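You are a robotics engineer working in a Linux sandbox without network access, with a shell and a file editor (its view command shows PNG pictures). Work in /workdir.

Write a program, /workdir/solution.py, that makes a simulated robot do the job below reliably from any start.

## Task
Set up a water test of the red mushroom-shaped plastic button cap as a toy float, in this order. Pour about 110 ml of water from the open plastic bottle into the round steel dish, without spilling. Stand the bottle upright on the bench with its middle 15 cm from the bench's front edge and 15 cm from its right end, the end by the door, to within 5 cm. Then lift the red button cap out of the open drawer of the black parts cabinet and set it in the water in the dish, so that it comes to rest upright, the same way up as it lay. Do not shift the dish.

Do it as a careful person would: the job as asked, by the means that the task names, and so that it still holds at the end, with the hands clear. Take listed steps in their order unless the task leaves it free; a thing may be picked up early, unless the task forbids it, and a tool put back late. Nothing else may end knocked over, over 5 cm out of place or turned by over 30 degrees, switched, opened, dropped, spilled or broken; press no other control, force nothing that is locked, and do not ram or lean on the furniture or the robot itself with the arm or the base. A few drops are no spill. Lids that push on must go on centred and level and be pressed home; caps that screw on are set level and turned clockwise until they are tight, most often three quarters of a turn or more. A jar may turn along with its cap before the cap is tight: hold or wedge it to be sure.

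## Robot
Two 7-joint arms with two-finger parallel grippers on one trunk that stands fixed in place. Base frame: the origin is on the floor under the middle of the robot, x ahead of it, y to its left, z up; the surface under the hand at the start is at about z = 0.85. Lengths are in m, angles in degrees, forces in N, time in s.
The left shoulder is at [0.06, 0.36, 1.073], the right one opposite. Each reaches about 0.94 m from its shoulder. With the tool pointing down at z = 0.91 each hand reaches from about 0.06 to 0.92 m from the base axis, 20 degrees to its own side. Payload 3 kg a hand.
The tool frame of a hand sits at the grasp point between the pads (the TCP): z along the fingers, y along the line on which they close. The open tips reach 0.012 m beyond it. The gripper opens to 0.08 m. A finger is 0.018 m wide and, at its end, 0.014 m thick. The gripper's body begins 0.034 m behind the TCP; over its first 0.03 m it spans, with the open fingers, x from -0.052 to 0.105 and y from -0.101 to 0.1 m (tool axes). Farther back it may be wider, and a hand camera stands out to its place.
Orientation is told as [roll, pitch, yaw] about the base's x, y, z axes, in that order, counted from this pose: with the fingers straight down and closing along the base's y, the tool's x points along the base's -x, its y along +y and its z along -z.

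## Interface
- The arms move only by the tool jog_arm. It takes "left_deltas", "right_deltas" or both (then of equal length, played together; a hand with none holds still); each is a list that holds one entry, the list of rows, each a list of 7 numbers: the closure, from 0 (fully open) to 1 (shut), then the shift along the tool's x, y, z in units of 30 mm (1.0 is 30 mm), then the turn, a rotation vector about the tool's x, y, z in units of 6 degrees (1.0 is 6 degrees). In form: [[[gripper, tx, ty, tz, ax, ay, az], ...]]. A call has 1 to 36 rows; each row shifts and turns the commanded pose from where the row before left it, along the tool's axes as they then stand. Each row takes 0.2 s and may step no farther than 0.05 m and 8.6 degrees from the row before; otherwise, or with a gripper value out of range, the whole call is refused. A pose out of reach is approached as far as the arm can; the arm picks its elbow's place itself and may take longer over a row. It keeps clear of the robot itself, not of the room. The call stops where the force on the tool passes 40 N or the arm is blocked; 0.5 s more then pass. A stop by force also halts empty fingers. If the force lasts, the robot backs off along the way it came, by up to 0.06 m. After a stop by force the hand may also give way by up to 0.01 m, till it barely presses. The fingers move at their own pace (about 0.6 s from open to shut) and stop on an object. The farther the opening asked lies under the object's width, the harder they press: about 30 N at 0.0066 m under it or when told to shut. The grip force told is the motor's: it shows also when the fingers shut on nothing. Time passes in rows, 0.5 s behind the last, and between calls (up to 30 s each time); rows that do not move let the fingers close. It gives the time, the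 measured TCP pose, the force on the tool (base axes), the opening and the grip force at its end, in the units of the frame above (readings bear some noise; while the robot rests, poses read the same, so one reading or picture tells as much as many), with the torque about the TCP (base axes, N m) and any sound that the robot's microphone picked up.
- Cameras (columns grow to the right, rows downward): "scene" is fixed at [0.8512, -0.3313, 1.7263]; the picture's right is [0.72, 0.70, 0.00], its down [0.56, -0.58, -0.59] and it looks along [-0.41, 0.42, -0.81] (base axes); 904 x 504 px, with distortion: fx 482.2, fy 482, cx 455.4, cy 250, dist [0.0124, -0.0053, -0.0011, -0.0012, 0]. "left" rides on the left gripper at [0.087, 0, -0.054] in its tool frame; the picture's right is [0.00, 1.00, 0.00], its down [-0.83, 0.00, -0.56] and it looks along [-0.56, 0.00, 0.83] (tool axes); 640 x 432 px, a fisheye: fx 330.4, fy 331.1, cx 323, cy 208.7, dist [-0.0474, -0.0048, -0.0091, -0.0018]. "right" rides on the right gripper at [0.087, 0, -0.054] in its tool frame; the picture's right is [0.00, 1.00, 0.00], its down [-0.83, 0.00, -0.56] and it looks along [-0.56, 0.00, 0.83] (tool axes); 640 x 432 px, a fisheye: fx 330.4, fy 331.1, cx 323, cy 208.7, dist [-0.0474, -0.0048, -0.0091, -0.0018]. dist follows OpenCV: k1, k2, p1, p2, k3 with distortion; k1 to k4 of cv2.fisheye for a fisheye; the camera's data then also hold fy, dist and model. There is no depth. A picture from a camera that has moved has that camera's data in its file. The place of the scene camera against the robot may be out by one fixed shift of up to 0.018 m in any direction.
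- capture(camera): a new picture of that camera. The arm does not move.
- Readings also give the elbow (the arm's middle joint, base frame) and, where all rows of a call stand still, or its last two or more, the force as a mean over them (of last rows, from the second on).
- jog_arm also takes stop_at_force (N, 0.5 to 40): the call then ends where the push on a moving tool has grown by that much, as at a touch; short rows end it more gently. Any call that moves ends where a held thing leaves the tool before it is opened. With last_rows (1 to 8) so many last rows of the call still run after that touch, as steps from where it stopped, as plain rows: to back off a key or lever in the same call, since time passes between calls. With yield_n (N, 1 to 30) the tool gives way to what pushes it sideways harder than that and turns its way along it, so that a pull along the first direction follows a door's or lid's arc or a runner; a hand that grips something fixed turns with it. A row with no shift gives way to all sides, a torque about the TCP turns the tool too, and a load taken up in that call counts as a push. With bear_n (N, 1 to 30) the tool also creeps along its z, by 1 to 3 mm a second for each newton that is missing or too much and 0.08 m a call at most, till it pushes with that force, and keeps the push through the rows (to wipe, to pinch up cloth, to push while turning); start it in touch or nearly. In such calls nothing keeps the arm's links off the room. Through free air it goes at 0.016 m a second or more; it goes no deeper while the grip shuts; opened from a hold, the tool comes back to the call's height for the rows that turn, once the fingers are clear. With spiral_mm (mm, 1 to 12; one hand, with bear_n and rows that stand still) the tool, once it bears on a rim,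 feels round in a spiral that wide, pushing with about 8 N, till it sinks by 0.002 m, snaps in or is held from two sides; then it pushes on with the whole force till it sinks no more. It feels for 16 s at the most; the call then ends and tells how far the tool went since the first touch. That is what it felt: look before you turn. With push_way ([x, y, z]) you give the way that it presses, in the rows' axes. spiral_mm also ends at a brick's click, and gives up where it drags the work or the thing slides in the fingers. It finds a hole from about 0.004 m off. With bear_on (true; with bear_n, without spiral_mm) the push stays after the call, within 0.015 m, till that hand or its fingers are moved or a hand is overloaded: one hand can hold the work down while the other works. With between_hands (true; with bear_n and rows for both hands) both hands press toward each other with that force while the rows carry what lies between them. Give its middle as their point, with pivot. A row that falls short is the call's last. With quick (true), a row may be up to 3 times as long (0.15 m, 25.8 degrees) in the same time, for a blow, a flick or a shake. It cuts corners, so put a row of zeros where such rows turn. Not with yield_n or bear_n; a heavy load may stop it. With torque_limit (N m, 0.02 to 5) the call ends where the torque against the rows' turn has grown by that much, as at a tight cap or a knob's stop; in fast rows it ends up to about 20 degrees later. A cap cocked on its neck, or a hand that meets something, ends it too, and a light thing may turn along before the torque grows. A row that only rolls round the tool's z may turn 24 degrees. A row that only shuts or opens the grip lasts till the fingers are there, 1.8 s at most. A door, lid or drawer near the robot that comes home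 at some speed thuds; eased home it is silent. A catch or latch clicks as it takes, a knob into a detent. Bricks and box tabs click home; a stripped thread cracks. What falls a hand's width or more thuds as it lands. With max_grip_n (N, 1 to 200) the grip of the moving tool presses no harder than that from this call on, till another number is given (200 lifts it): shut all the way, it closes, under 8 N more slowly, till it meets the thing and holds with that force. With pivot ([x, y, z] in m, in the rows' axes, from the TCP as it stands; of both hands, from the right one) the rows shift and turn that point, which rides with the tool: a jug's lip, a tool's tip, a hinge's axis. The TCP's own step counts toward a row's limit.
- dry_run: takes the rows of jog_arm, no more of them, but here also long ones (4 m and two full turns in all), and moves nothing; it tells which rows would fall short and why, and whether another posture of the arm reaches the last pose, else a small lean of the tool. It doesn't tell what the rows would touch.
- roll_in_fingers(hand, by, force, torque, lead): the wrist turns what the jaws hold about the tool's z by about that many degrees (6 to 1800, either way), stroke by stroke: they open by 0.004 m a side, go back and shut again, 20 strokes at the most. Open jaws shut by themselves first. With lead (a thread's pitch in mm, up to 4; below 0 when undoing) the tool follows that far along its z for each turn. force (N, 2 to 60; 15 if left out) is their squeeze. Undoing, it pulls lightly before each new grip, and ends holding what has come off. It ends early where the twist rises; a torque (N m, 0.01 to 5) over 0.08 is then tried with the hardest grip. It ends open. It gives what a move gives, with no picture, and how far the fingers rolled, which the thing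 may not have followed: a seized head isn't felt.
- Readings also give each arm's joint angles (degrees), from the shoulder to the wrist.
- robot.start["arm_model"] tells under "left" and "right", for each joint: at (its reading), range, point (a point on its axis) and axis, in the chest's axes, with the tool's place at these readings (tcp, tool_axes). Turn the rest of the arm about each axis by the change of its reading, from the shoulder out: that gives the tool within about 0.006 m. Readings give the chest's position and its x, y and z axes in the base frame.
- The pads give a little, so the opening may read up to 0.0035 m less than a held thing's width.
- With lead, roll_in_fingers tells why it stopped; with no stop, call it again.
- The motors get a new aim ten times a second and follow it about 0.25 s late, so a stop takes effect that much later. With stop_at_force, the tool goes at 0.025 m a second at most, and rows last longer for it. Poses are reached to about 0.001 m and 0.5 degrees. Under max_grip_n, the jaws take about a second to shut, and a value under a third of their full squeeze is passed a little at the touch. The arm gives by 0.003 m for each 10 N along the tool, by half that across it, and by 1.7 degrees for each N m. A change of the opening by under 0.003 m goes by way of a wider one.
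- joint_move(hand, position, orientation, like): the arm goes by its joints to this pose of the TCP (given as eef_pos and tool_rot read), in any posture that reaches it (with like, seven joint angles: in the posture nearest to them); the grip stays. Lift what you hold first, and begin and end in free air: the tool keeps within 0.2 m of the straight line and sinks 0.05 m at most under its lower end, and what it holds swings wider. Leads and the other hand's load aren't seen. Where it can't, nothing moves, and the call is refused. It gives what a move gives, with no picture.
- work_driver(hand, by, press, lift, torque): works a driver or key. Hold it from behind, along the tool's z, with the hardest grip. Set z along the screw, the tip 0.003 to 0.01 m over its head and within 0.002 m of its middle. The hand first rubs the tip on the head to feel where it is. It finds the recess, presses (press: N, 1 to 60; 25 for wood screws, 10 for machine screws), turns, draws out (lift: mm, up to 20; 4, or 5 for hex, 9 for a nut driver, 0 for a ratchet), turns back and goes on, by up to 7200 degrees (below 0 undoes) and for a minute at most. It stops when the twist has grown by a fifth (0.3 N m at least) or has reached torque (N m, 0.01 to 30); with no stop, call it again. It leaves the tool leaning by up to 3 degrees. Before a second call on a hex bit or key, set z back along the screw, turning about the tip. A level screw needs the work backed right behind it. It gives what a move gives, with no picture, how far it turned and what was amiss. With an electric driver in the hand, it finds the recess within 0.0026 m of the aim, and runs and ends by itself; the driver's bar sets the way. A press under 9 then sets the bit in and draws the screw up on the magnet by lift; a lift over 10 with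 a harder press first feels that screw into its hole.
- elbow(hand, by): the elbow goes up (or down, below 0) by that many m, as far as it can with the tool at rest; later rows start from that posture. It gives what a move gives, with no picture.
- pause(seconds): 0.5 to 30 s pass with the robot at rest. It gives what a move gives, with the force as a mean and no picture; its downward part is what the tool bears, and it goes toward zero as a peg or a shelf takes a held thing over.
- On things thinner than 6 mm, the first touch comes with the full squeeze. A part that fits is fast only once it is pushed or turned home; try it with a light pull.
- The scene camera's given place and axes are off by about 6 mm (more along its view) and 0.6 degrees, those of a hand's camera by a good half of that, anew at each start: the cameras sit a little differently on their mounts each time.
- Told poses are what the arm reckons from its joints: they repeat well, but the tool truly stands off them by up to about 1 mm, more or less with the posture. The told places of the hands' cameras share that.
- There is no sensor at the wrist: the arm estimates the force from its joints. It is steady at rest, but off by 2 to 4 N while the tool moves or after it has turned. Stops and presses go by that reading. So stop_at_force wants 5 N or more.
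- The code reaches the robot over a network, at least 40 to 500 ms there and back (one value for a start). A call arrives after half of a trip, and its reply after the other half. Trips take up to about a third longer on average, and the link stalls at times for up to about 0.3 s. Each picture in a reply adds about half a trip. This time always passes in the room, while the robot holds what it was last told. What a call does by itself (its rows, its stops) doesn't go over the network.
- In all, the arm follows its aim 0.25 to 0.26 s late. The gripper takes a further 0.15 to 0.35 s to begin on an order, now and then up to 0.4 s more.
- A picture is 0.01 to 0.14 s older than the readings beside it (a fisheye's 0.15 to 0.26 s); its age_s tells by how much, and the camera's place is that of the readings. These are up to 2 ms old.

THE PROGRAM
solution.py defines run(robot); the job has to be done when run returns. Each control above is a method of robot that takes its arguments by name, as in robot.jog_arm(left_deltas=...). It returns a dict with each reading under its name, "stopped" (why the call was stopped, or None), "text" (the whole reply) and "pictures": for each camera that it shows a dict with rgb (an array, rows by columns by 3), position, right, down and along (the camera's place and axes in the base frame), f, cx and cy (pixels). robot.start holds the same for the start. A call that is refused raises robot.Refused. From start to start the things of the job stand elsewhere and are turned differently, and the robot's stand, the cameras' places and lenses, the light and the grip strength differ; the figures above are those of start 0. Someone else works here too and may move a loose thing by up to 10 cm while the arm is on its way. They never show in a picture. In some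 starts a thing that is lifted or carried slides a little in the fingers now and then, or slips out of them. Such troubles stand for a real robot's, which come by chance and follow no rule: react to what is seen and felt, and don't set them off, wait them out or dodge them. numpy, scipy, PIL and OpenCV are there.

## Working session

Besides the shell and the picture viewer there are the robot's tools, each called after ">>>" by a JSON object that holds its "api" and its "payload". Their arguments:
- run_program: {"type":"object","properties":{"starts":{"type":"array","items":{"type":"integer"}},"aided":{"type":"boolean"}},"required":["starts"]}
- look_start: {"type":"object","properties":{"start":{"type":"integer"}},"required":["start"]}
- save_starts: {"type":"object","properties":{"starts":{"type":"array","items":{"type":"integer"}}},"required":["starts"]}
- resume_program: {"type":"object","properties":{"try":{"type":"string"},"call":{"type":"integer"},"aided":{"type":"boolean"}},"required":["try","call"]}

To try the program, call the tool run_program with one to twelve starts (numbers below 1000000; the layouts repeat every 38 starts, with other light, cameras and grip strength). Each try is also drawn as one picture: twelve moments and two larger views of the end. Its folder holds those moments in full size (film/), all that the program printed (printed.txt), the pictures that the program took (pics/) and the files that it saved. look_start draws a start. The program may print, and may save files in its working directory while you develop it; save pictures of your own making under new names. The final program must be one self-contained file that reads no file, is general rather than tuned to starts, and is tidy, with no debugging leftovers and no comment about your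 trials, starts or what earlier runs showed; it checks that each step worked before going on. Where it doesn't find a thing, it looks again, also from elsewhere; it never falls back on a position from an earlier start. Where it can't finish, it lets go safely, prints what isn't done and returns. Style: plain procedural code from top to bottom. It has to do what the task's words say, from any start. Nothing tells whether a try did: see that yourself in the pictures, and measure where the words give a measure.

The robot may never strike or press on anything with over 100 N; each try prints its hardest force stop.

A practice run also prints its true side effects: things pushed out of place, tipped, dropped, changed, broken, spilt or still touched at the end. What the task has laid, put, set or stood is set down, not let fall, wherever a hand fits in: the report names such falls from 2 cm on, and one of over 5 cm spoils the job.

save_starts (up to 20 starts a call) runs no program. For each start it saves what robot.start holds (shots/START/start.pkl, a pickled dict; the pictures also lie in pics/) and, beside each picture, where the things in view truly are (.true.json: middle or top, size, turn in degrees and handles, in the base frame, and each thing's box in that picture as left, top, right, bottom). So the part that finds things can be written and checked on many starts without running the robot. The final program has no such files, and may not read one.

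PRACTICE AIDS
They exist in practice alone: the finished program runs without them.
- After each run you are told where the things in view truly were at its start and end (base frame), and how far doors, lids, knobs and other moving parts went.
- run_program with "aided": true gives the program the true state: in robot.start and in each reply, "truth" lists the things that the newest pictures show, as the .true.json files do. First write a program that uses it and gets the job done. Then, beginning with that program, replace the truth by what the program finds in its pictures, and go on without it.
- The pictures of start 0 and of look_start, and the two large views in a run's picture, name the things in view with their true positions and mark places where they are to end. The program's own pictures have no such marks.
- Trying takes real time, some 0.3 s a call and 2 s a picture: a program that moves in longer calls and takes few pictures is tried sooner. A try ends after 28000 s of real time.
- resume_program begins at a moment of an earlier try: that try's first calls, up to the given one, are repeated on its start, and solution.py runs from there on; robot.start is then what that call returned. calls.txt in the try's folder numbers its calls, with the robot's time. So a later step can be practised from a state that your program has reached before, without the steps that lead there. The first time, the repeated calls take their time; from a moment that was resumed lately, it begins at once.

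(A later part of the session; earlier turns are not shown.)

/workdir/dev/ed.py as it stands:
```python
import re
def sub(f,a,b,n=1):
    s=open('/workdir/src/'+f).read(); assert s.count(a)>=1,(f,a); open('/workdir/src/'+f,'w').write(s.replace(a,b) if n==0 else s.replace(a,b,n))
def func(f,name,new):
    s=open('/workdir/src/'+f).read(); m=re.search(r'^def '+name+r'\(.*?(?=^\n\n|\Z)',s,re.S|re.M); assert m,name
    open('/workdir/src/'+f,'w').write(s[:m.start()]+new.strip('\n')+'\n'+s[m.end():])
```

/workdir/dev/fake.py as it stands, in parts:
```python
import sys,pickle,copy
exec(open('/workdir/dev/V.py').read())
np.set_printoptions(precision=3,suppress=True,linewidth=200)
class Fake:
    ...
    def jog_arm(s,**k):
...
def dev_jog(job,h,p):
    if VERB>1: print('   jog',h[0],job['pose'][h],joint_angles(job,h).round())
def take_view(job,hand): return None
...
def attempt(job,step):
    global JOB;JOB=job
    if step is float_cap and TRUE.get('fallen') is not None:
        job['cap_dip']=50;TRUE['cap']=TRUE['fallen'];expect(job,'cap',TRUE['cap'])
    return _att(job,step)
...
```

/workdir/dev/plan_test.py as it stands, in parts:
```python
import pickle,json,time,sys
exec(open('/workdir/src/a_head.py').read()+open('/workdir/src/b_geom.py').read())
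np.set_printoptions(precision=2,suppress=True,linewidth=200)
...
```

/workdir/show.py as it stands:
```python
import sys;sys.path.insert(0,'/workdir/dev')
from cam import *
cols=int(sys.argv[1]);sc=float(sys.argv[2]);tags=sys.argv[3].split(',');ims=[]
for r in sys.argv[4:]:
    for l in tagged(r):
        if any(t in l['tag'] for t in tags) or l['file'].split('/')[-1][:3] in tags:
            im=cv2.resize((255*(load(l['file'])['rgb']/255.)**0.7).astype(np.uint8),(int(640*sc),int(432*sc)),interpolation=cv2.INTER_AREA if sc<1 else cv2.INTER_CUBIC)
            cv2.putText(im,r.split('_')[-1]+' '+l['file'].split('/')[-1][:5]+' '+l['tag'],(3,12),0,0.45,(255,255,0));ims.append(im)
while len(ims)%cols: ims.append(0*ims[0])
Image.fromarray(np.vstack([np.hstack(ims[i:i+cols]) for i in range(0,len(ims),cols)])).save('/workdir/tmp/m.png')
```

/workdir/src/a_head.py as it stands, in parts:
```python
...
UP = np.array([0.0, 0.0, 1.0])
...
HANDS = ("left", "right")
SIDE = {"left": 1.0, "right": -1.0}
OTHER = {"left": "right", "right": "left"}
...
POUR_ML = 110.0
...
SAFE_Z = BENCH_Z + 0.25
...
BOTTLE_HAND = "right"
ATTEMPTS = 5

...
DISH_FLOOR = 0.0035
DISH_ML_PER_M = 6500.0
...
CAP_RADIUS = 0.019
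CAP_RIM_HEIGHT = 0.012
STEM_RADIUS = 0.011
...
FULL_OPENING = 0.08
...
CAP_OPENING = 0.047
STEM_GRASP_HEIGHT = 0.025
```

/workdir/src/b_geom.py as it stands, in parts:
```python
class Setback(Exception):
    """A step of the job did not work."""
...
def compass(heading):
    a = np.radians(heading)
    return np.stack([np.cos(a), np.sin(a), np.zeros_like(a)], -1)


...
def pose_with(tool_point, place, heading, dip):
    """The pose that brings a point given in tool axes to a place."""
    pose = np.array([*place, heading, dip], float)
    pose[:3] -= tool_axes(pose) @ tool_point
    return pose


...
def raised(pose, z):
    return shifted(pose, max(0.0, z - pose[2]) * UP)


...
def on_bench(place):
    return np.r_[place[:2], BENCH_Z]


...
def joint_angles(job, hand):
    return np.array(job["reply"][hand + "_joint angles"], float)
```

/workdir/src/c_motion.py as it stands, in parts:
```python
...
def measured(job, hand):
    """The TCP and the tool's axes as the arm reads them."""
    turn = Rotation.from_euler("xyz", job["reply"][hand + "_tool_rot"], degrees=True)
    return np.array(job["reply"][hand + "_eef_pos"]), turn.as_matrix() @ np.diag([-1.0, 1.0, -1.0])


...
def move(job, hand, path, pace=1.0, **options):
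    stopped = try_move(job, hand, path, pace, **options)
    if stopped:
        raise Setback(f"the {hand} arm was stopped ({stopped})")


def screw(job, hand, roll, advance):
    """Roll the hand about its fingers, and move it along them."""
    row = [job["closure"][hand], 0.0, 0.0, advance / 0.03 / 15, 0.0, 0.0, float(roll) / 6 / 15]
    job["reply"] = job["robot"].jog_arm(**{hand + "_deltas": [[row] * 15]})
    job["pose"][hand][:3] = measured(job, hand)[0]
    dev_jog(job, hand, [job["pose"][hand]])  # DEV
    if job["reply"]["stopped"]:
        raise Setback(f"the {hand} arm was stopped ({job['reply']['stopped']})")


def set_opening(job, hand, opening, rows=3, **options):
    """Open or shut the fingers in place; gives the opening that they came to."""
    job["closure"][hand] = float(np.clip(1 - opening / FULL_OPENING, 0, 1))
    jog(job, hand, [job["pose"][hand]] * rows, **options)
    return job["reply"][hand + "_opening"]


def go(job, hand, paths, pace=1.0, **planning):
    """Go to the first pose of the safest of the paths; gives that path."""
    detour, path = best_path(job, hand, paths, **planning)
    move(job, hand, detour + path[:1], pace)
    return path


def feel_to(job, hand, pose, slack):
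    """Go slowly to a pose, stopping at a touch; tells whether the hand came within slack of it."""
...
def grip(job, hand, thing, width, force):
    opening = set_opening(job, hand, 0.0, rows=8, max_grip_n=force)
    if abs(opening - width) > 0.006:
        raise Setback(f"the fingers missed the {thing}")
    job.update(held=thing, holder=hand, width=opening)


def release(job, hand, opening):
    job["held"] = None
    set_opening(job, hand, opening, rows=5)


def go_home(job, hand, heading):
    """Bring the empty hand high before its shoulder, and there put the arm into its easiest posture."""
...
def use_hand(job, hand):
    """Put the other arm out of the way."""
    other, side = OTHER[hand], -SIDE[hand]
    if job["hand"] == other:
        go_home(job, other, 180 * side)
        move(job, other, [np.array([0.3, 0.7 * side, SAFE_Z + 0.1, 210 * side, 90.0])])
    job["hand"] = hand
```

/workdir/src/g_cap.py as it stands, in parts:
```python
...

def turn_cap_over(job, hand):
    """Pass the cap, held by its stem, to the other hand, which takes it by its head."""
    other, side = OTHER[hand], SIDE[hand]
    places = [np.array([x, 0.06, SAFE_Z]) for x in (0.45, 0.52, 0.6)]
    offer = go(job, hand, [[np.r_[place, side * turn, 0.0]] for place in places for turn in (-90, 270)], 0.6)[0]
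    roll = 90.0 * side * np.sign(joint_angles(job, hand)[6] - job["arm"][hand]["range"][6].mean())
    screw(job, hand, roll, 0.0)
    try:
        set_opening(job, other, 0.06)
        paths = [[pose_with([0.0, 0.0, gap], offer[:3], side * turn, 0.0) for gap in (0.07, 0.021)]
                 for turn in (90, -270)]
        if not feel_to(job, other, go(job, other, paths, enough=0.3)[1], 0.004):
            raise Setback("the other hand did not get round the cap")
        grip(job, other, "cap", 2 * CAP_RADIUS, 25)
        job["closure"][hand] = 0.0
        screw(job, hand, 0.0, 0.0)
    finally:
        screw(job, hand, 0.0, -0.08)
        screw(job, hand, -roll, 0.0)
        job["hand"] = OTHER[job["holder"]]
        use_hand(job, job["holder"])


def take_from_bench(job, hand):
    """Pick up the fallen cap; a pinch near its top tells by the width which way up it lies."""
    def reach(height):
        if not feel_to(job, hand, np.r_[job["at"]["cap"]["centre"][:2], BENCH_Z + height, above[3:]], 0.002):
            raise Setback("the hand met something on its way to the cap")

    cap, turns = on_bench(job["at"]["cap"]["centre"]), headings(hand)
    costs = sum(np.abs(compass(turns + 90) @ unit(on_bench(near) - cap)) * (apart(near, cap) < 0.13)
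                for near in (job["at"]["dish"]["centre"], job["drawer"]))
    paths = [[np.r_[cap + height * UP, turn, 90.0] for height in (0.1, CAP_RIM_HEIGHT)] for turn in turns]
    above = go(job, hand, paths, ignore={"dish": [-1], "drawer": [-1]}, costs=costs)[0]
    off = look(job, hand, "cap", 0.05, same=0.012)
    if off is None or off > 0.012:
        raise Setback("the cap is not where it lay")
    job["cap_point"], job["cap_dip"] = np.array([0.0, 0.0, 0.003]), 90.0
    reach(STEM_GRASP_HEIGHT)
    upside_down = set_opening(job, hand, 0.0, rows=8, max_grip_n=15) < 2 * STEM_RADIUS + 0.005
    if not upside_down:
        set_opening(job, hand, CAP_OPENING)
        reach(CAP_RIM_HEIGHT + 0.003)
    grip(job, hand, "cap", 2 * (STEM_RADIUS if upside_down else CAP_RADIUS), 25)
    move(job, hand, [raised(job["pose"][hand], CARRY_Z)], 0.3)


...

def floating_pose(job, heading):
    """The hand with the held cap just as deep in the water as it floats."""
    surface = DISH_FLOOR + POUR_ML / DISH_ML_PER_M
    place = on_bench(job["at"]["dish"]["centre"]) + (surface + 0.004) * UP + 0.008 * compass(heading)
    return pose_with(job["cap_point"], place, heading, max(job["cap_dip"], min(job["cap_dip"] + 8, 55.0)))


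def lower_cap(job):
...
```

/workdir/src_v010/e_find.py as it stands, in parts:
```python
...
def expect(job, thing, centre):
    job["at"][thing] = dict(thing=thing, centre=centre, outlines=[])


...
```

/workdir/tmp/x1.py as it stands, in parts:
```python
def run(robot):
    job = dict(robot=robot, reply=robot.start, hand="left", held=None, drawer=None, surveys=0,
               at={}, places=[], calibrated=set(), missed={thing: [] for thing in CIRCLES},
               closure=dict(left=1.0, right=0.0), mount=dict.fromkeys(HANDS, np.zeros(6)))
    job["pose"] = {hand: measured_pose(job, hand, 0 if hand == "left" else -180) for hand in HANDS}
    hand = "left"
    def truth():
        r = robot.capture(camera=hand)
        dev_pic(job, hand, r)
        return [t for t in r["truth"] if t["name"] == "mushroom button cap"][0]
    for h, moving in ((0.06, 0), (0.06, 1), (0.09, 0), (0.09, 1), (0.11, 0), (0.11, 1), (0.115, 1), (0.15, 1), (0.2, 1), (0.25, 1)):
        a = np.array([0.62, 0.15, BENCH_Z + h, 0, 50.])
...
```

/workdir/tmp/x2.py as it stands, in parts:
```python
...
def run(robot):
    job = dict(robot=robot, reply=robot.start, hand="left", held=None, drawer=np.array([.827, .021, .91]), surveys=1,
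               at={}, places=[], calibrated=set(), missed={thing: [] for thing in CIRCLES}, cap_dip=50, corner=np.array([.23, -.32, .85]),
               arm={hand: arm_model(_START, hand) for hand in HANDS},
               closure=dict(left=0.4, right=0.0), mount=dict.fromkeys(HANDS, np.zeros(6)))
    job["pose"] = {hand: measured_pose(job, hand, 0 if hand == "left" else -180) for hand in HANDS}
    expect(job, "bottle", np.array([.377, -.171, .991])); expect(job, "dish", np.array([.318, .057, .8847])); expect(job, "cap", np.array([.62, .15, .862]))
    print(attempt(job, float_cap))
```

```bash
cd /workdir && python3 - <<'E'
import sys;sys.path.insert(0,'/workdir/dev')
from ed import *
func('c_motion.py','screw','''
def screw(job, hand, roll, advance):
    """Roll the hand about its fingers and move it along them; gives why it stopped, if it did."""
    row = [job["closure"][hand], 0.0, 0.0, advance / 0.03 / 15, 0.0, 0.0, float(roll) / 6 / 15]
    job["reply"] = job["robot"].jog_arm(**{hand + "_deltas": [[row] * 15]})
    job["pose"][hand][:3] = measured(job, hand)[0]
    dev_jog(job, hand, [job["pose"][hand]])  # DEV
    return job["reply"]["stopped"]
''')
func('g_cap.py','turn_cap_over','''
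def turn_cap_over(job, hand):
    """Pass the cap, held by its stem, to the other hand, which takes it crosswise by its head."""
    other, side = OTHER[hand], SIDE[hand]
    offers = [[np.array([x, 0.06, SAFE_Z, side * turn, 0.0])] for x in (0.52, 0.45, 0.6) for turn in (270, -90)]
    offer = go(job, hand, offers, 0.6)[0]
    roll = 90.0 * side * np.sign(joint_angles(job, hand)[6] - job["arm"][hand]["range"][6].mean())
    try:
        if screw(job, hand, roll, 0.0):
            raise Setback("the hand did not turn crosswise")
        set_opening(job, other, 0.06)
        paths = [[pose_with([0.0, 0.0, gap], offer[:3], side * turn, 0.0) for gap in (0.07, 0.021)]
                 for turn in (90, -270)]
        if not feel_to(job, other, go(job, other, paths, enough=0.3)[1], 0.004):
            raise Setback("the other hand did not get round the cap")
        take_view(job, other)  # DEV
        grip(job, other, "cap", 2 * CAP_RADIUS, 25)
        job["closure"][hand] = 0.0
        screw(job, hand, 0.0, 0.0)
    finally:
        if job["holder"] == hand:
            set_opening(job, other, FULL_OPENING)
        screw(job, hand, 0.0, -0.08)
        screw(job, hand, -roll, 0.0)
        job["hand"] = OTHER[job["holder"]]
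        use_hand(job, job["holder"])
    take_view(job, other)  # DEV
    go_home(job, other, -120.0 * side)
''')
t=open('/workdir/tmp/x2.py').read()
t=t.replace('closure=dict(left=0.4','closure=dict(left=1.0').replace('''    print(attempt(job, float_cap))''','''    job["calibrated"] = set(HANDS); job["mount"]["left"] = np.array([.0016, .0003, -.0099, .0017, .0035, 0]); job["holder"] = "left"
    move(job, "left", [np.array([.68, .03, .965, 0, 50])])
    for k in range(7):
        hand = job["holder"]
        move(job, hand, [np.r_[.6, .15, .95 + .01 * k, job["pose"][hand][3], 90 - 8 * k]], 0.6)
        release(job, hand, .047)
        expect(job, "cap", np.array([.6, .15, .862]))
        move(job, hand, [raised(job["pose"][hand], 1.1)])
        t = [t for t in robot.capture(camera=hand)["truth"] if t["name"] == "mushroom button cap"]
        print(t)
        if t and t[0]["tilt"] > 90:
            break
        print(attempt(job, take_cap), job["width"])
        if job["width"] < 0.03:
            break
    print(attempt(job, float_cap))''')
open('/workdir/tmp/x3.py','w').write(t)
E
./mk tmp/x3.py
```

```text
1180 solution.py
```

>>> {"api": "resume_program", "payload": {"try": "009_start14", "call": 94, "aided": true}}

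```text
start 14: the program ran to its end; ended at 647 s after 166 calls; force stops 0; side effects: none; picture: runs/014_start14/film.png
truly, at the start (base frame, m): distilled water bottle middle [0.401, -0.232, 0.929], turned 98.0 degrees; parts dish middle [0.318, 0.057, 0.867], turned 137.0 degrees; mushroom button cap middle [0.827, 0.021, 0.907], turned -90.0 degrees; breadboard middle [0.919, 0.17, 1.068], turned -90.0 degrees; thick tied wire coil middle [0.921, 0.048, 1.069], turned -60.0 degrees; angle bracket middle [0.929, 0.109, 1.063], turned -108.0 degrees; relay middle [0.91, -0.02, 1.11], turned -90.0 degrees; bolts drawer middle [0.969, 0.111, 1.157], slid to 0.0 (shut 0.0, open 0.118); battery box middle [0.924, 0.029, 1.013], turned -91.0 degrees; fifth-lowest-row sixth-from-left drawer middle [0.969, 0.111, 1.112], slid to 0.0 (shut 0.0, open 0.118); wide printed plate middle [0.933, 0.14, 1.0], turned -90.0 degrees; nuts drawer middle [0.969, 0.051, 1.157], slid to 0.0 (shut 0.0, open 0.118); project box middle [0.827, 0.021, 0.886], turned -90.0 degrees; short socket strip middle [0.938, 0.143, 1.005], turned -104.0 degrees; fifth-lowest-row fifth-from-left drawer middle [0.969, 0.17, 1.112], slid to 0.0 (shut 0.0, open 0.118); fifth-lowest-row seventh-from-left drawer middle [0.969, 0.051, 1.112], slid to 0.0 (shut 0.0, open 0.118)
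truly, at the end (base frame, m): distilled water bottle middle [0.377, -0.171, 0.929], turned 15.0 degrees; parts dish middle [0.317, 0.057, 0.867], turned 137.0 degrees; bench front strip top [0.36, 0.65, 0.85], turned -90.0 degrees; mushroom button cap middle [0.31, 0.047, 0.867], turned 90.0 degrees; servo angle dial middle [0.541, 0.638, 0.889], turned to -0.0 degrees (shut -90.0, open 90.0); jumper wire middle [0.506, 0.678, 0.852], turned 50.0 degrees; lid middle [0.55, -0.18, 0.858], turned -90.0 degrees; servo tester switch middle [0.537, 0.594, 0.882], turned to -12.0 degrees (shut -12.0, open 12.0); sweep button middle [0.537, 0.558, 0.883], slid to -0.0 (shut 0.0, open 0.003); jumper wire middle [0.528, 0.802, 0.852], turned -55.0 degrees; alcohol dispenser dish middle [0.55, 0.95, 0.95], slid to -0.0 (shut 0.0, open 0.007); practice board middle [0.57, 0.74, 0.858], turned -86.0 degrees; servo tester middle [0.565, 0.6, 0.884], turned -90.0 degrees; battery pack middle [0.591, 0.562, 0.896], turned -90.0 degrees; flux brush middle [0.538, 0.875, 0.866], turned -32.0 degrees
truly, parts that move: bolts drawer slides from 0 (shut) to 118 (open) mm: 0 at the start, 0 to 0 on the way, 0 at the end; fifth-lowest-row sixth-from-left drawer slides from 0 (shut) to 118 (open) mm: 0 at the start, 0 to 0 on the way, 0 at the end; nuts drawer slides from 0 (shut) to 118 (open) mm: 0 at the start, 0 to 0 on the way, 0 at the end; fifth-lowest-row fifth-from-left drawer slides from 0 (shut) to 118 (open) mm: 0 at the start, 0 to 0 on the way, 0 at the end; fifth-lowest-row seventh-from-left drawer slides from 0 (shut) to 118 (open) mm: 0 at the start, 0 to 0 on the way, 0 at the end; bottom-row far-right drawer slides from 0 (shut) to 118 (open) mm: 115 at the start,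 115 to 115 on the way, 115 at the end; second-lowest-row far-right drawer slides from 0 (shut) to 118 (open) mm: 0 at the start, 0 to 0 on the way, 0 at the end; third-lowest-row far-right drawer slides from 0 (shut) to 118 (open) mm: 0 at the start, 0 to 0 on the way, 0 at the end
[{'name': 'mushroom button cap', 'centre': [0.614, 0.151, 0.859], 'size': [0.038, 0.038, 0.019], 'yaw': -95.0, 'tilt': 0, 'foot_top_z': [0.85, 0.869]}]
Setback: the fingers missed the cap.
Setback: the fingers missed the cap.
True 0.0366
[{'name': 'mushroom button cap', 'centre': [0.651, 0.158, 0.859], 'size': [0.038, 0.038, 0.019], 'yaw': -99.0, 'tilt': 0, 'foot_top_z': [0.85, 0.869]}]
Setback: the fingers missed the cap.
Setback: the hand met something on its way to the cap.
True 0.0366
[{'name': 'mushroom button cap', 'centre': [0.597, 0.287, 0.859], 'size': [0.038, 0.038, 0.019], 'yaw': 44.0, 'tilt': 180, 'foot_top_z': [0.85, 0.869]}]
Setback: the cap slipped out of the fingers.
True
```

```bash
cd /workdir && ./lg runs/014_start14 | sed -E 's/ q \[[^]]*\]//' | grep -E 'SETBACK|0\.8[5-8][0-9]* -?[0-9.]* (89|90)|take_from_bench|turn_cap|o 0.02' | cut -c1-150;./lg runs/014_start14 | sed -n '/turn_cap_over/,$p' | head -22 | cut -c1-170; python3 show.py 2 0.7 turn_cap_over runs/014_start14
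```

```text
 plan left 1.0 0 [0.613 0.153 0.862 10. 90. ]
PIC2 l look<take_from_bench {b: [0,0,0],d: [0,0,0],c: [-1,2,-1]}
 jog l 270.8 10 [0.613 0.152 0.875 10.3 90.2 ] err [-0.5 0.3 -0.3 0.3 0.2] F [0.2,0.4,0.3] o 0.0474 0.2 
 jog l 274.0 8 [0.614 0.151 0.879 10.3 90. ] err [1.1 -0.6 4.3 0. -0.2] F [-2.1,-0.8,7.5] o 0.0244 12.3 
 jog l 275.6 8 [0.615 0.151 0.881 10.3 89.8 ] err [0.9 -0.5 2.2 -0. -0.2] F [-1.3,-0.5,-1.4] o 0.0 15.0 @ 5 (left hand): the held thing left the tool
SETBACK the fingers missed the cap
 jog l 277.4 5 [0.615 0.151 0.881 10.3 89.8 ] err [0. 0. 0. 0. 0.] F [-2.1,-1.7,-1.7] o 0.047 0.1 
 plan left 1.0 0 [0.615 0.151 0.862 10. 90. ]
PIC4 l look<take_from_bench {b: [0,0,0],d: [0,0,0],c: [0,0,-1]}
 jog l 299.8 10 [0.615 0.152 0.875 9.9 90. ] err [0.4 0.1 0.4 -0.1 0. ] F [1.3,1.6,3.0] o 0.047 0.1 
 jog l 302.2 8 [0.616 0.152 0.881 10.198 89.6 ] err [0.4 -0.5 5.4 0.3 -0.4] F [-1.6,3.6,10.0] o 0.0078 3.9 
 jog l 304.5 8 [0.616 0.152 0.881 10.1 89.4 ] err [0.3 0. 0.1 -0.1 -0.2] F [0.5,0.9,12.1] o 0.0007 3.3 
SETBACK the fingers missed the cap
 jog l 307.4 5 [0.616 0.152 0.88 10.2 89.4 ] err [-0.1 0. -0.6 0.1 0. ] F [0.0,0.9,-0.3] o 0.0466 0.0 
 plan left 1.0 0 [0.613 0.154 0.862 20. 90. ]
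PIC6 l look<take_from_bench {b: [0,0,0],d: [0,0,0],c: [-2,2,-1]}
 jog l 330.2 10 [0.612 0.155 0.875 20. 90. ] err [-0. 0.1 -0.3 0. 0. ] F [0.7,1.6,0.8] o 0.0466 0.1 
 jog l 332.5 8 [0.612 0.155 0.876 20.001 89.9 ] err [0.1 0.1 1.8 0. -0.1] F [-1.7,0.6,0.0] o 0.0333 12.2 
 jog l 333.9 3 [0.612 0.155 0.875 20. 90.1 ] err [0.2 -0.1 -1.2 -0. 0.2] F [-1.4,1.7,-1.9] o 0.0474 0.2 
 jog l 335.2 3 [0.612 0.155 0.865 20. 90.1 ] err [-0. 0.1 0.3 0. 0.1] F [0.8,-0.1,1.7] o 0.0474 0.1 
 jog l 337.5 8 [0.612 0.155 0.865 20.001 89.9 ] err [0. -0.2 0. 0. -0.2] F [0.7,-0.8,0.9] o 0.0366 19.8 
 plan left 1.0 0 [0.646 0.162 0.862 20. 90. ]
PIC8 l look<take_from_bench {b: [0,0,0],d: [0,0,0],c: [-5,4,-1]}
 jog l 362.2 10 [0.647 0.163 0.875 20.3 90.2 ] err [-0.2 1.2 0.2 0.3 0.2] F [1.6,2.1,1.2] o 0.0477 0.1 
 jog l 364.5 8 [0.648 0.162 0.879 20.3 90.1 ] err [1.1 -0.6 4.1 0. -0.1] F [0.6,-0.1,7.0] o 0.0237 12.0 
 jog l 366.1 8 [0.648 0.163 0.881 20.3 90. ] err [0.4 0.2 1.9 0. -0.1] F [2.1,1.2,1.6] o 0.0 15.6 @ 5 (left hand): the held thing left the tool
SETBACK the fingers missed the cap
 jog l 367.8 5 [0.648 0.163 0.881 20.3 90. ] err [0. 0. 0. 0. 0.] F [3.4,0.2,0.4] o 0.047 0.0 
 plan left 1.0 0 [0.647 0.163 0.862 20. 90. ]
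PIC10 l look<take_from_bench {b: [0,0,0],d: [0,0,0],c: [-2,0,-2]}
 jog l 391.2 10 [0.646 0.165 0.875 20.001 89.9 ] err [-0.2 0.5 -0.2 0. -0.1] F [-0.9,-1.0,1.4] o 0.047 0.2 
 jog l 393.5 8 [0.647 0.166 0.88 19.997 89.5 ] err [1.3 0.4 5.1 -0. -0.4] F [-1.9,0.6,7.5] o 0.027 13.7 
 jog l 396.0 3 [0.648 0.166 0.881 20.093 89.3 ] err [0.9 0.3 0.7 0.1 -0.2] F [-3.6,1.8,10.6] o 0.0462 0.0 
 jog l 397.2 3 [0.648 0.165 0.881 20.2 89.7 ] err [2.3 0.6 16.1 0.2 -0.3] F [3.4,0.8,0.1] o 0.047 0.0 @ 2 (left hand): FORCE
 jog l 398.6 3 [0.647 0.166 0.882 20.302 89.8 ] err [1.3 0.9 16.5 0.3 -0.2] F [1.4,-0.5,1.4] o 0.047 0.4 @ 2 (left hand): FORCE
SETBACK the hand met something on its way to the cap
 jog l 400.3 5 [0.647 0.166 0.881 20.3 90. ] err [-0.2 0.3 -0.2 -0. 0.2] F [2.3,-0.3,0.7] o 0.047 0.1 
 plan left 1.0 0 [0.655 0.147 0.862 20. 90. ]
PIC12 l look<take_from_bench {b: [0,0,0],d: [0,0,0],c: [-3,4,-1]}
 jog l 423.4 10 [0.655 0.147 0.875 19.7 90.2 ] err [0.5 0.1 0.1 -0.3 0.2] F [2.2,0.8,0.5] o 0.047 0.1 
 jog l 425.8 8 [0.655 0.147 0.877 19.8 89.9 ] err [-0.2 0.1 1.8 0.1 -0.3] F [2.3,0.8,2.6] o 0.0326 12.6 
 jog l 427.1 3 [0.655 0.147 0.875 19.8 89.9 ] err [-0.1 0. -2. 0. 0. ] F [1.1,0.3,-0.3] o 0.0466 0.0 
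 jog l 428.4 3 [0.654 0.147 0.865 19.8 89.9 ] err [-0. -0.1 0.1 -0.2 -0.1] F [-1.9,0.1,-0.2] o 0.0466 0.0 
 jog l 431.2 8 [0.654 0.147 0.865 19.899 90.3 ] err [0.1 0.1 -0.4 0.1 0.4] F [-2.8,0.7,-1.1] o 0.0366 19.7 
 plan left 1.0 0 [0.596 0.282 0.862 130. 90. ]
PIC20 l look<take_from_bench {b: [0,0,0],d: [0,0,0],c: [-1,-5,-1,180]}
 jog l 508.9 10 [0.596 0.282 0.874 130.1 90.2 ] err [0.3 -0.7 -0.5 0.1 0.2] F [-0.3,0.0,-0.9] o 0.0466 0.0 
 jog l 511.2 8 [0.596 0.282 0.876 130.1 90.2 ] err [-0.2 -0.1 1. 0. 0. ] F [-1.4,-0.8,0.7] o 0.0218 13.5 
 jog l 513.5 8 [0.596 0.281 0.876 130.1 90.2 ] err [0.1 -0.1 0. 0. 0. ] F [-1.0,-0.9,0.5] o 0.0215 19.5 
 jog l 515.5 6 [0.596 0.282 0.919 130.1 90.2 ] err [0.1 0.4 -0.6 0. 0. ] F [-2.2,-1.3,-3.6] o 0.0215 19.4 
SETBACK the cap slipped out of the fingers
 plan left 1.0 0 [0.458 0.275 0.862 200. 90. ]
PIC23 l look<take_from_bench {b: [0,0,0],d: [0,0,0],c: [4,-6,-1,180]}
 jog l 556.9 10 [0.457 0.276 0.874 200. 89.8 ] err [0.2 -0.8 -0.7 0. -0.2] F [1.1,1.0,-1.0] o 0.0466 0.0 
 jog l 559.2 8 [0.457 0.276 0.875 200. 89.9 ] err [0.1 -0.1 1.1 -0. 0.1] F [-0.1,2.6,2.7] o 0.0218 13.7 
 jog l 561.5 8 [0.457 0.276 0.875 200. 89.9 ] err [0.1 0. 0. 0. 0. ] F [-0.1,2.0,2.6] o 0.0215 19.6 
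 jog l 563.5 6 [0.456 0.276 0.919 200.001 90.1 ] err [-0.4 0.2 -0.6 0. 0.2] F [0.5,-0.1,-3.5] o 0.0215 19.7 
 jog l 568.2 19 [0.488 0.169 1.009 235. 45. ] err [0.2 0.5 -0.8 -0. -0.1] F [0.7,1.8,-1.2] o 0.0215 19.5 
 jog l 572.7 19 [0.52 0.06 1.1 270.2 0. ] err [0.5 -0.4 0.4 0.2 0. ] F [1.2,0.8,2.2] o 0.0215 19.6 
 jog l 576.5 1 [0.52 0.059 1.1 270.2 0. ] err [0. 0. 0. 0. 0.] F [-0.9,2.2,-1.1] o 0.0215 19.1 
PIC24 r turn_cap_over<float_cap {d: [0,0,0],c: [-64,233,-242,90]}
PIC25 r turn_cap_over<float_cap {d: [0,0,0],c: [-64,233,-242,90]}
 jog r 634.8 5 [0.312 0.048 0.878 -120. 90. ] err [0.2 -0.4 0.5 -0. 0. ] F [-0.5,-1.7,1.4] o 0.0366 20.4 
 jog r 636.5 5 [0.312 0.048 0.878 -120.001 89.8 ] err [0. 0. 0. -0. -0.2] F [-0.5,-1.1,0.8] o 0.0425 0.0 
PIC24 r turn_cap_over<float_cap {d: [0,0,0],c: [-64,233,-242,90]}
 jog r 589.9 8 [0.519 0.039 1.099 -269.6 -0. ] err [-0.4 0. -0.2 0.5 -0. ] q [11 6 15 129 108 71 42] F [-2.1,0.9,0.2] o 0.0366 19.8 
 jog l 594.3 1 [0.521 0.059 1.1 270.2 0. ] err [0. 0. 0. 0. 0.] q [-6 1 19 136 100 81 -48] F [0.2,0.5,-1.9] o 0.0799 0.0 
 jog l 598.0 1 [0.52 0.14 1.1 270.2 0. ] err [0. 0. 0. 0. 0.] q [-11 -1 13 138 92 89 -47] F [0.9,1.1,-1.8] o 0.0799 0.1 
 jog l 601.8 1 [0.52 0.139 1.1 270.2 0. ] err [0. 0. 0. 0. 0.] q [-10 -1 12 138 92 88 43] F [-0.3,0.3,2.6] o 0.0799 0.1 
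 jog l 607.1 23 [0.58 0.201 1.18 220.201 89.8 ] err [0. 0.7 0.5 0.2 -0.2] q [-3 -4 19 106 2 77 56] F [0.0,-1.2,-0.5] o 0.0799 0.1 
 jog l 609.0 1 [0.58 0.2 1.18 179.9 90. ] err [0. -0.2 -0.2 -0.1 0. ] q [15 -3 2 106 0 77 17] F [-1.0,1.2,-2.1] o 0.0799 0.0 
 jog l 613.9 21 [0.299 0.7 1.2 210.1 90.1 ] err [-1.2 -0.4 -0.3 0.1 0.1] q [-10 -33 -34 126 -18 83 -8] F [1.1,-1.5,-1.0] o 0.0799 0.0 
PIC25 r turn_cap_over<float_cap {d: [0,0,0],c: [-64,233,-242,90]}
 jog r 619.6 23 [0.58 -0.201 1.181 -220.4 90.1 ] err [0.3 -0.7 0.6 -0.4 0.1] q [8 -4 8 106 0 77 57] F [0.1,1.6,-2.4] o 0.0366 19.7 
 jog r 622.9 1 [0.58 -0.2 1.18 -120.4 90.2 ] err [-0.2 0.2 0.2 -0.4 0.2] q [11 -4 6 107 0 77 -43] F [0.0,-1.8,-1.4] o 0.0366 19.9 
 plan right 0.81 0 [0.314 0.05 1.1 -120. 90. ]
 jog r 629.4 27 [0.337 0.091 0.919 -119.5 90. ] err [-2.1 -2.8 -0.9 0.5 0. ] q [36 10 22 131 -6 40 2] F [-1.4,-3.6,-0.2] o 0.0366 19.9 
PIC26 r look<lower_cap {d: [0,0,0],c: [118,188,-53]}
 spot dish 0.75 ((0.76),([0.3158,0.0563,0.8823]))
 look dish [0.3153 0.0555 0.8847] off 0.0034 mount [-0. 0.4 -2.5 -0. 0. 0. ]
 jog r 632.5 7 [0.311 0.049 0.913 -120.1 90. ] err [0.1 0.3 0.2 -0.1 0. ] q [35 4 23 141 -3 36 0] F [-1.0,-1.2,-1.3] o 0.0366 20.2 
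 jog r 634.8 5 [0.312 0.048 0.878 -120. 90. ] err [0.2 -0.4 0.5 -0. 0. ] q [35 9 22 142 -7 31 3] F [-0.5,-1.7,1.4] o 0.0366 20.4 
 jog r 636.5 5 [0.312 0.048 0.878 -120.001 89.8 ] err [0. 0. 0. -0. -0.2] q [35 9 22 141 -6 31 2] F [-0.5,-1.1,0.8] o 0.0425 0.0 
 jog r 641.1 19 [0.311 0.049 0.957 -120. 90. ] err [-0.6 0. -0.4 -0. 0. ] q [35 -2 24 140 1 42 -2] F [0.5,-2.0,-0.3] o 0.0425 0.0 
PIC27 r look<lower_cap {b: [0,0,0],d: [-2,-2,0],c: [1,2,7]}
 spot cap 1.0 ((0.88),([0.3084,0.0475,0.8643]))Traceback (most recent call last):
  File "/workdir/show.py", line 5, in <module>
    for l in tagged(r):
             ~~~~~~^^^
  File "/workdir/dev/cam.py", line 46, in tagged
    assert len(fs)==len(L),(run,len(fs),len(L))
           ^^^^^^^^^^^^^^^
AssertionError: ('runs/014_start14', 30, 27)
```

View /workdir/tmp/m.png

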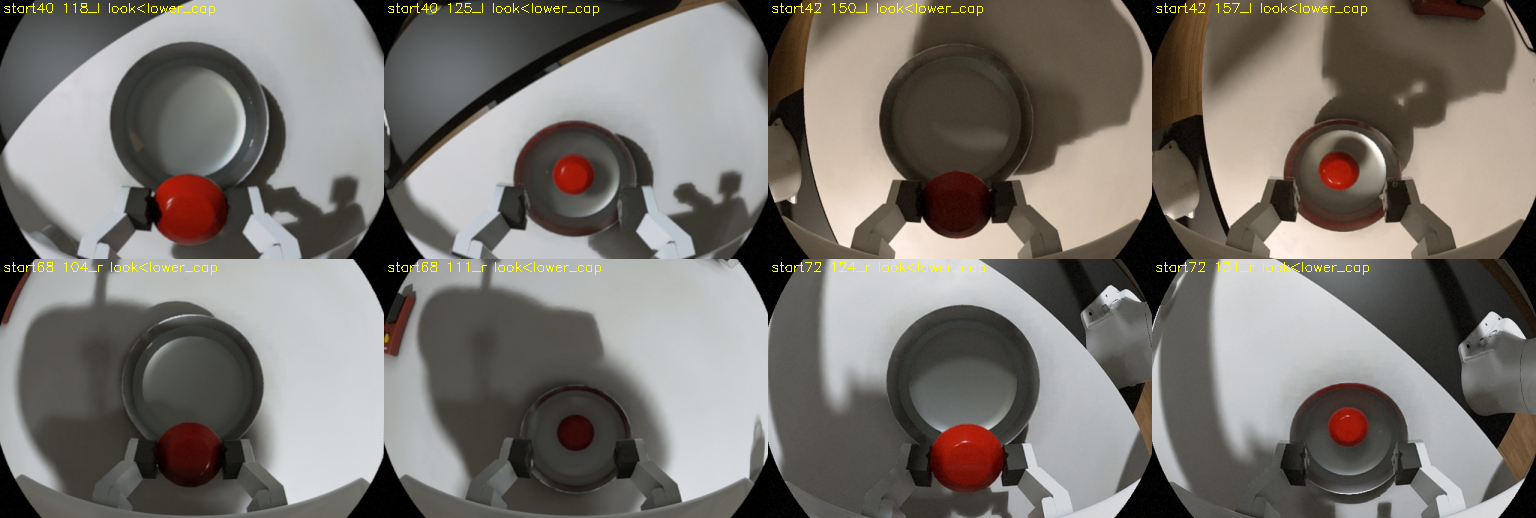

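```bash
cd /workdir && python3 - <<'E'
import sys;sys.path.insert(0,'/workdir/dev')
from ed import *
sub('a_head.py','CAP_RIM_HEIGHT = 0.012','CAP_RIM_HEIGHT = 0.011')
sub('a_head.py','STEM_GRASP_HEIGHT = 0.025','STEM_GRASP_HEIGHT = 0.026')
sub('a_head.py','ATTEMPTS = 5','ATTEMPTS = 8')
sub('g_cap.py','''    reach(STEM_GRASP_HEIGHT)
    upside_down = set_opening(job, hand, 0.0, rows=8, max_grip_n=15) < 2 * STEM_RADIUS + 0.005
    if not upside_down:
        set_opening(job, hand, CAP_OPENING)
        reach(CAP_RIM_HEIGHT + 0.003)
''','''    set_opening(job, hand, CAP_OPENING + 0.006)
    reach(STEM_GRASP_HEIGHT)
    upside_down = set_opening(job, hand, 0.0, rows=15, max_grip_n=4) < 2 * STEM_RADIUS + 0.004
    if not upside_down:
        set_opening(job, hand, CAP_OPENING + 0.006, max_grip_n=25)
        reach(CAP_RIM_HEIGHT + 0.004)
''')
sub('g_cap.py','a pinch near its top','a light pinch near its top')
func('g_cap.py','floating_pose','''
def floating_pose(job, heading):
    """The hand with the held cap about as deep in the water as it floats, the fingers clear of the rim."""
    dip = max(job["cap_dip"], min(job["cap_dip"] + 8, 55.0))
    place = on_bench(job["at"]["dish"]["centre"]) + 0.014 * np.cos(np.radians(dip)) * compass(heading)
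    return pose_with(job["cap_point"], place + (DISH_FLOOR + POUR_ML / DISH_ML_PER_M + 0.004) * UP, heading, dip)
''')
E
./mk; export OMP_NUM_THREADS=1 OPENBLAS_NUM_THREADS=1; nohup python3 dev/fake.py fall,bottle,dish 1 > tmp/fake1.txt 2>&1 &
```

```text
1153 solution.py
```

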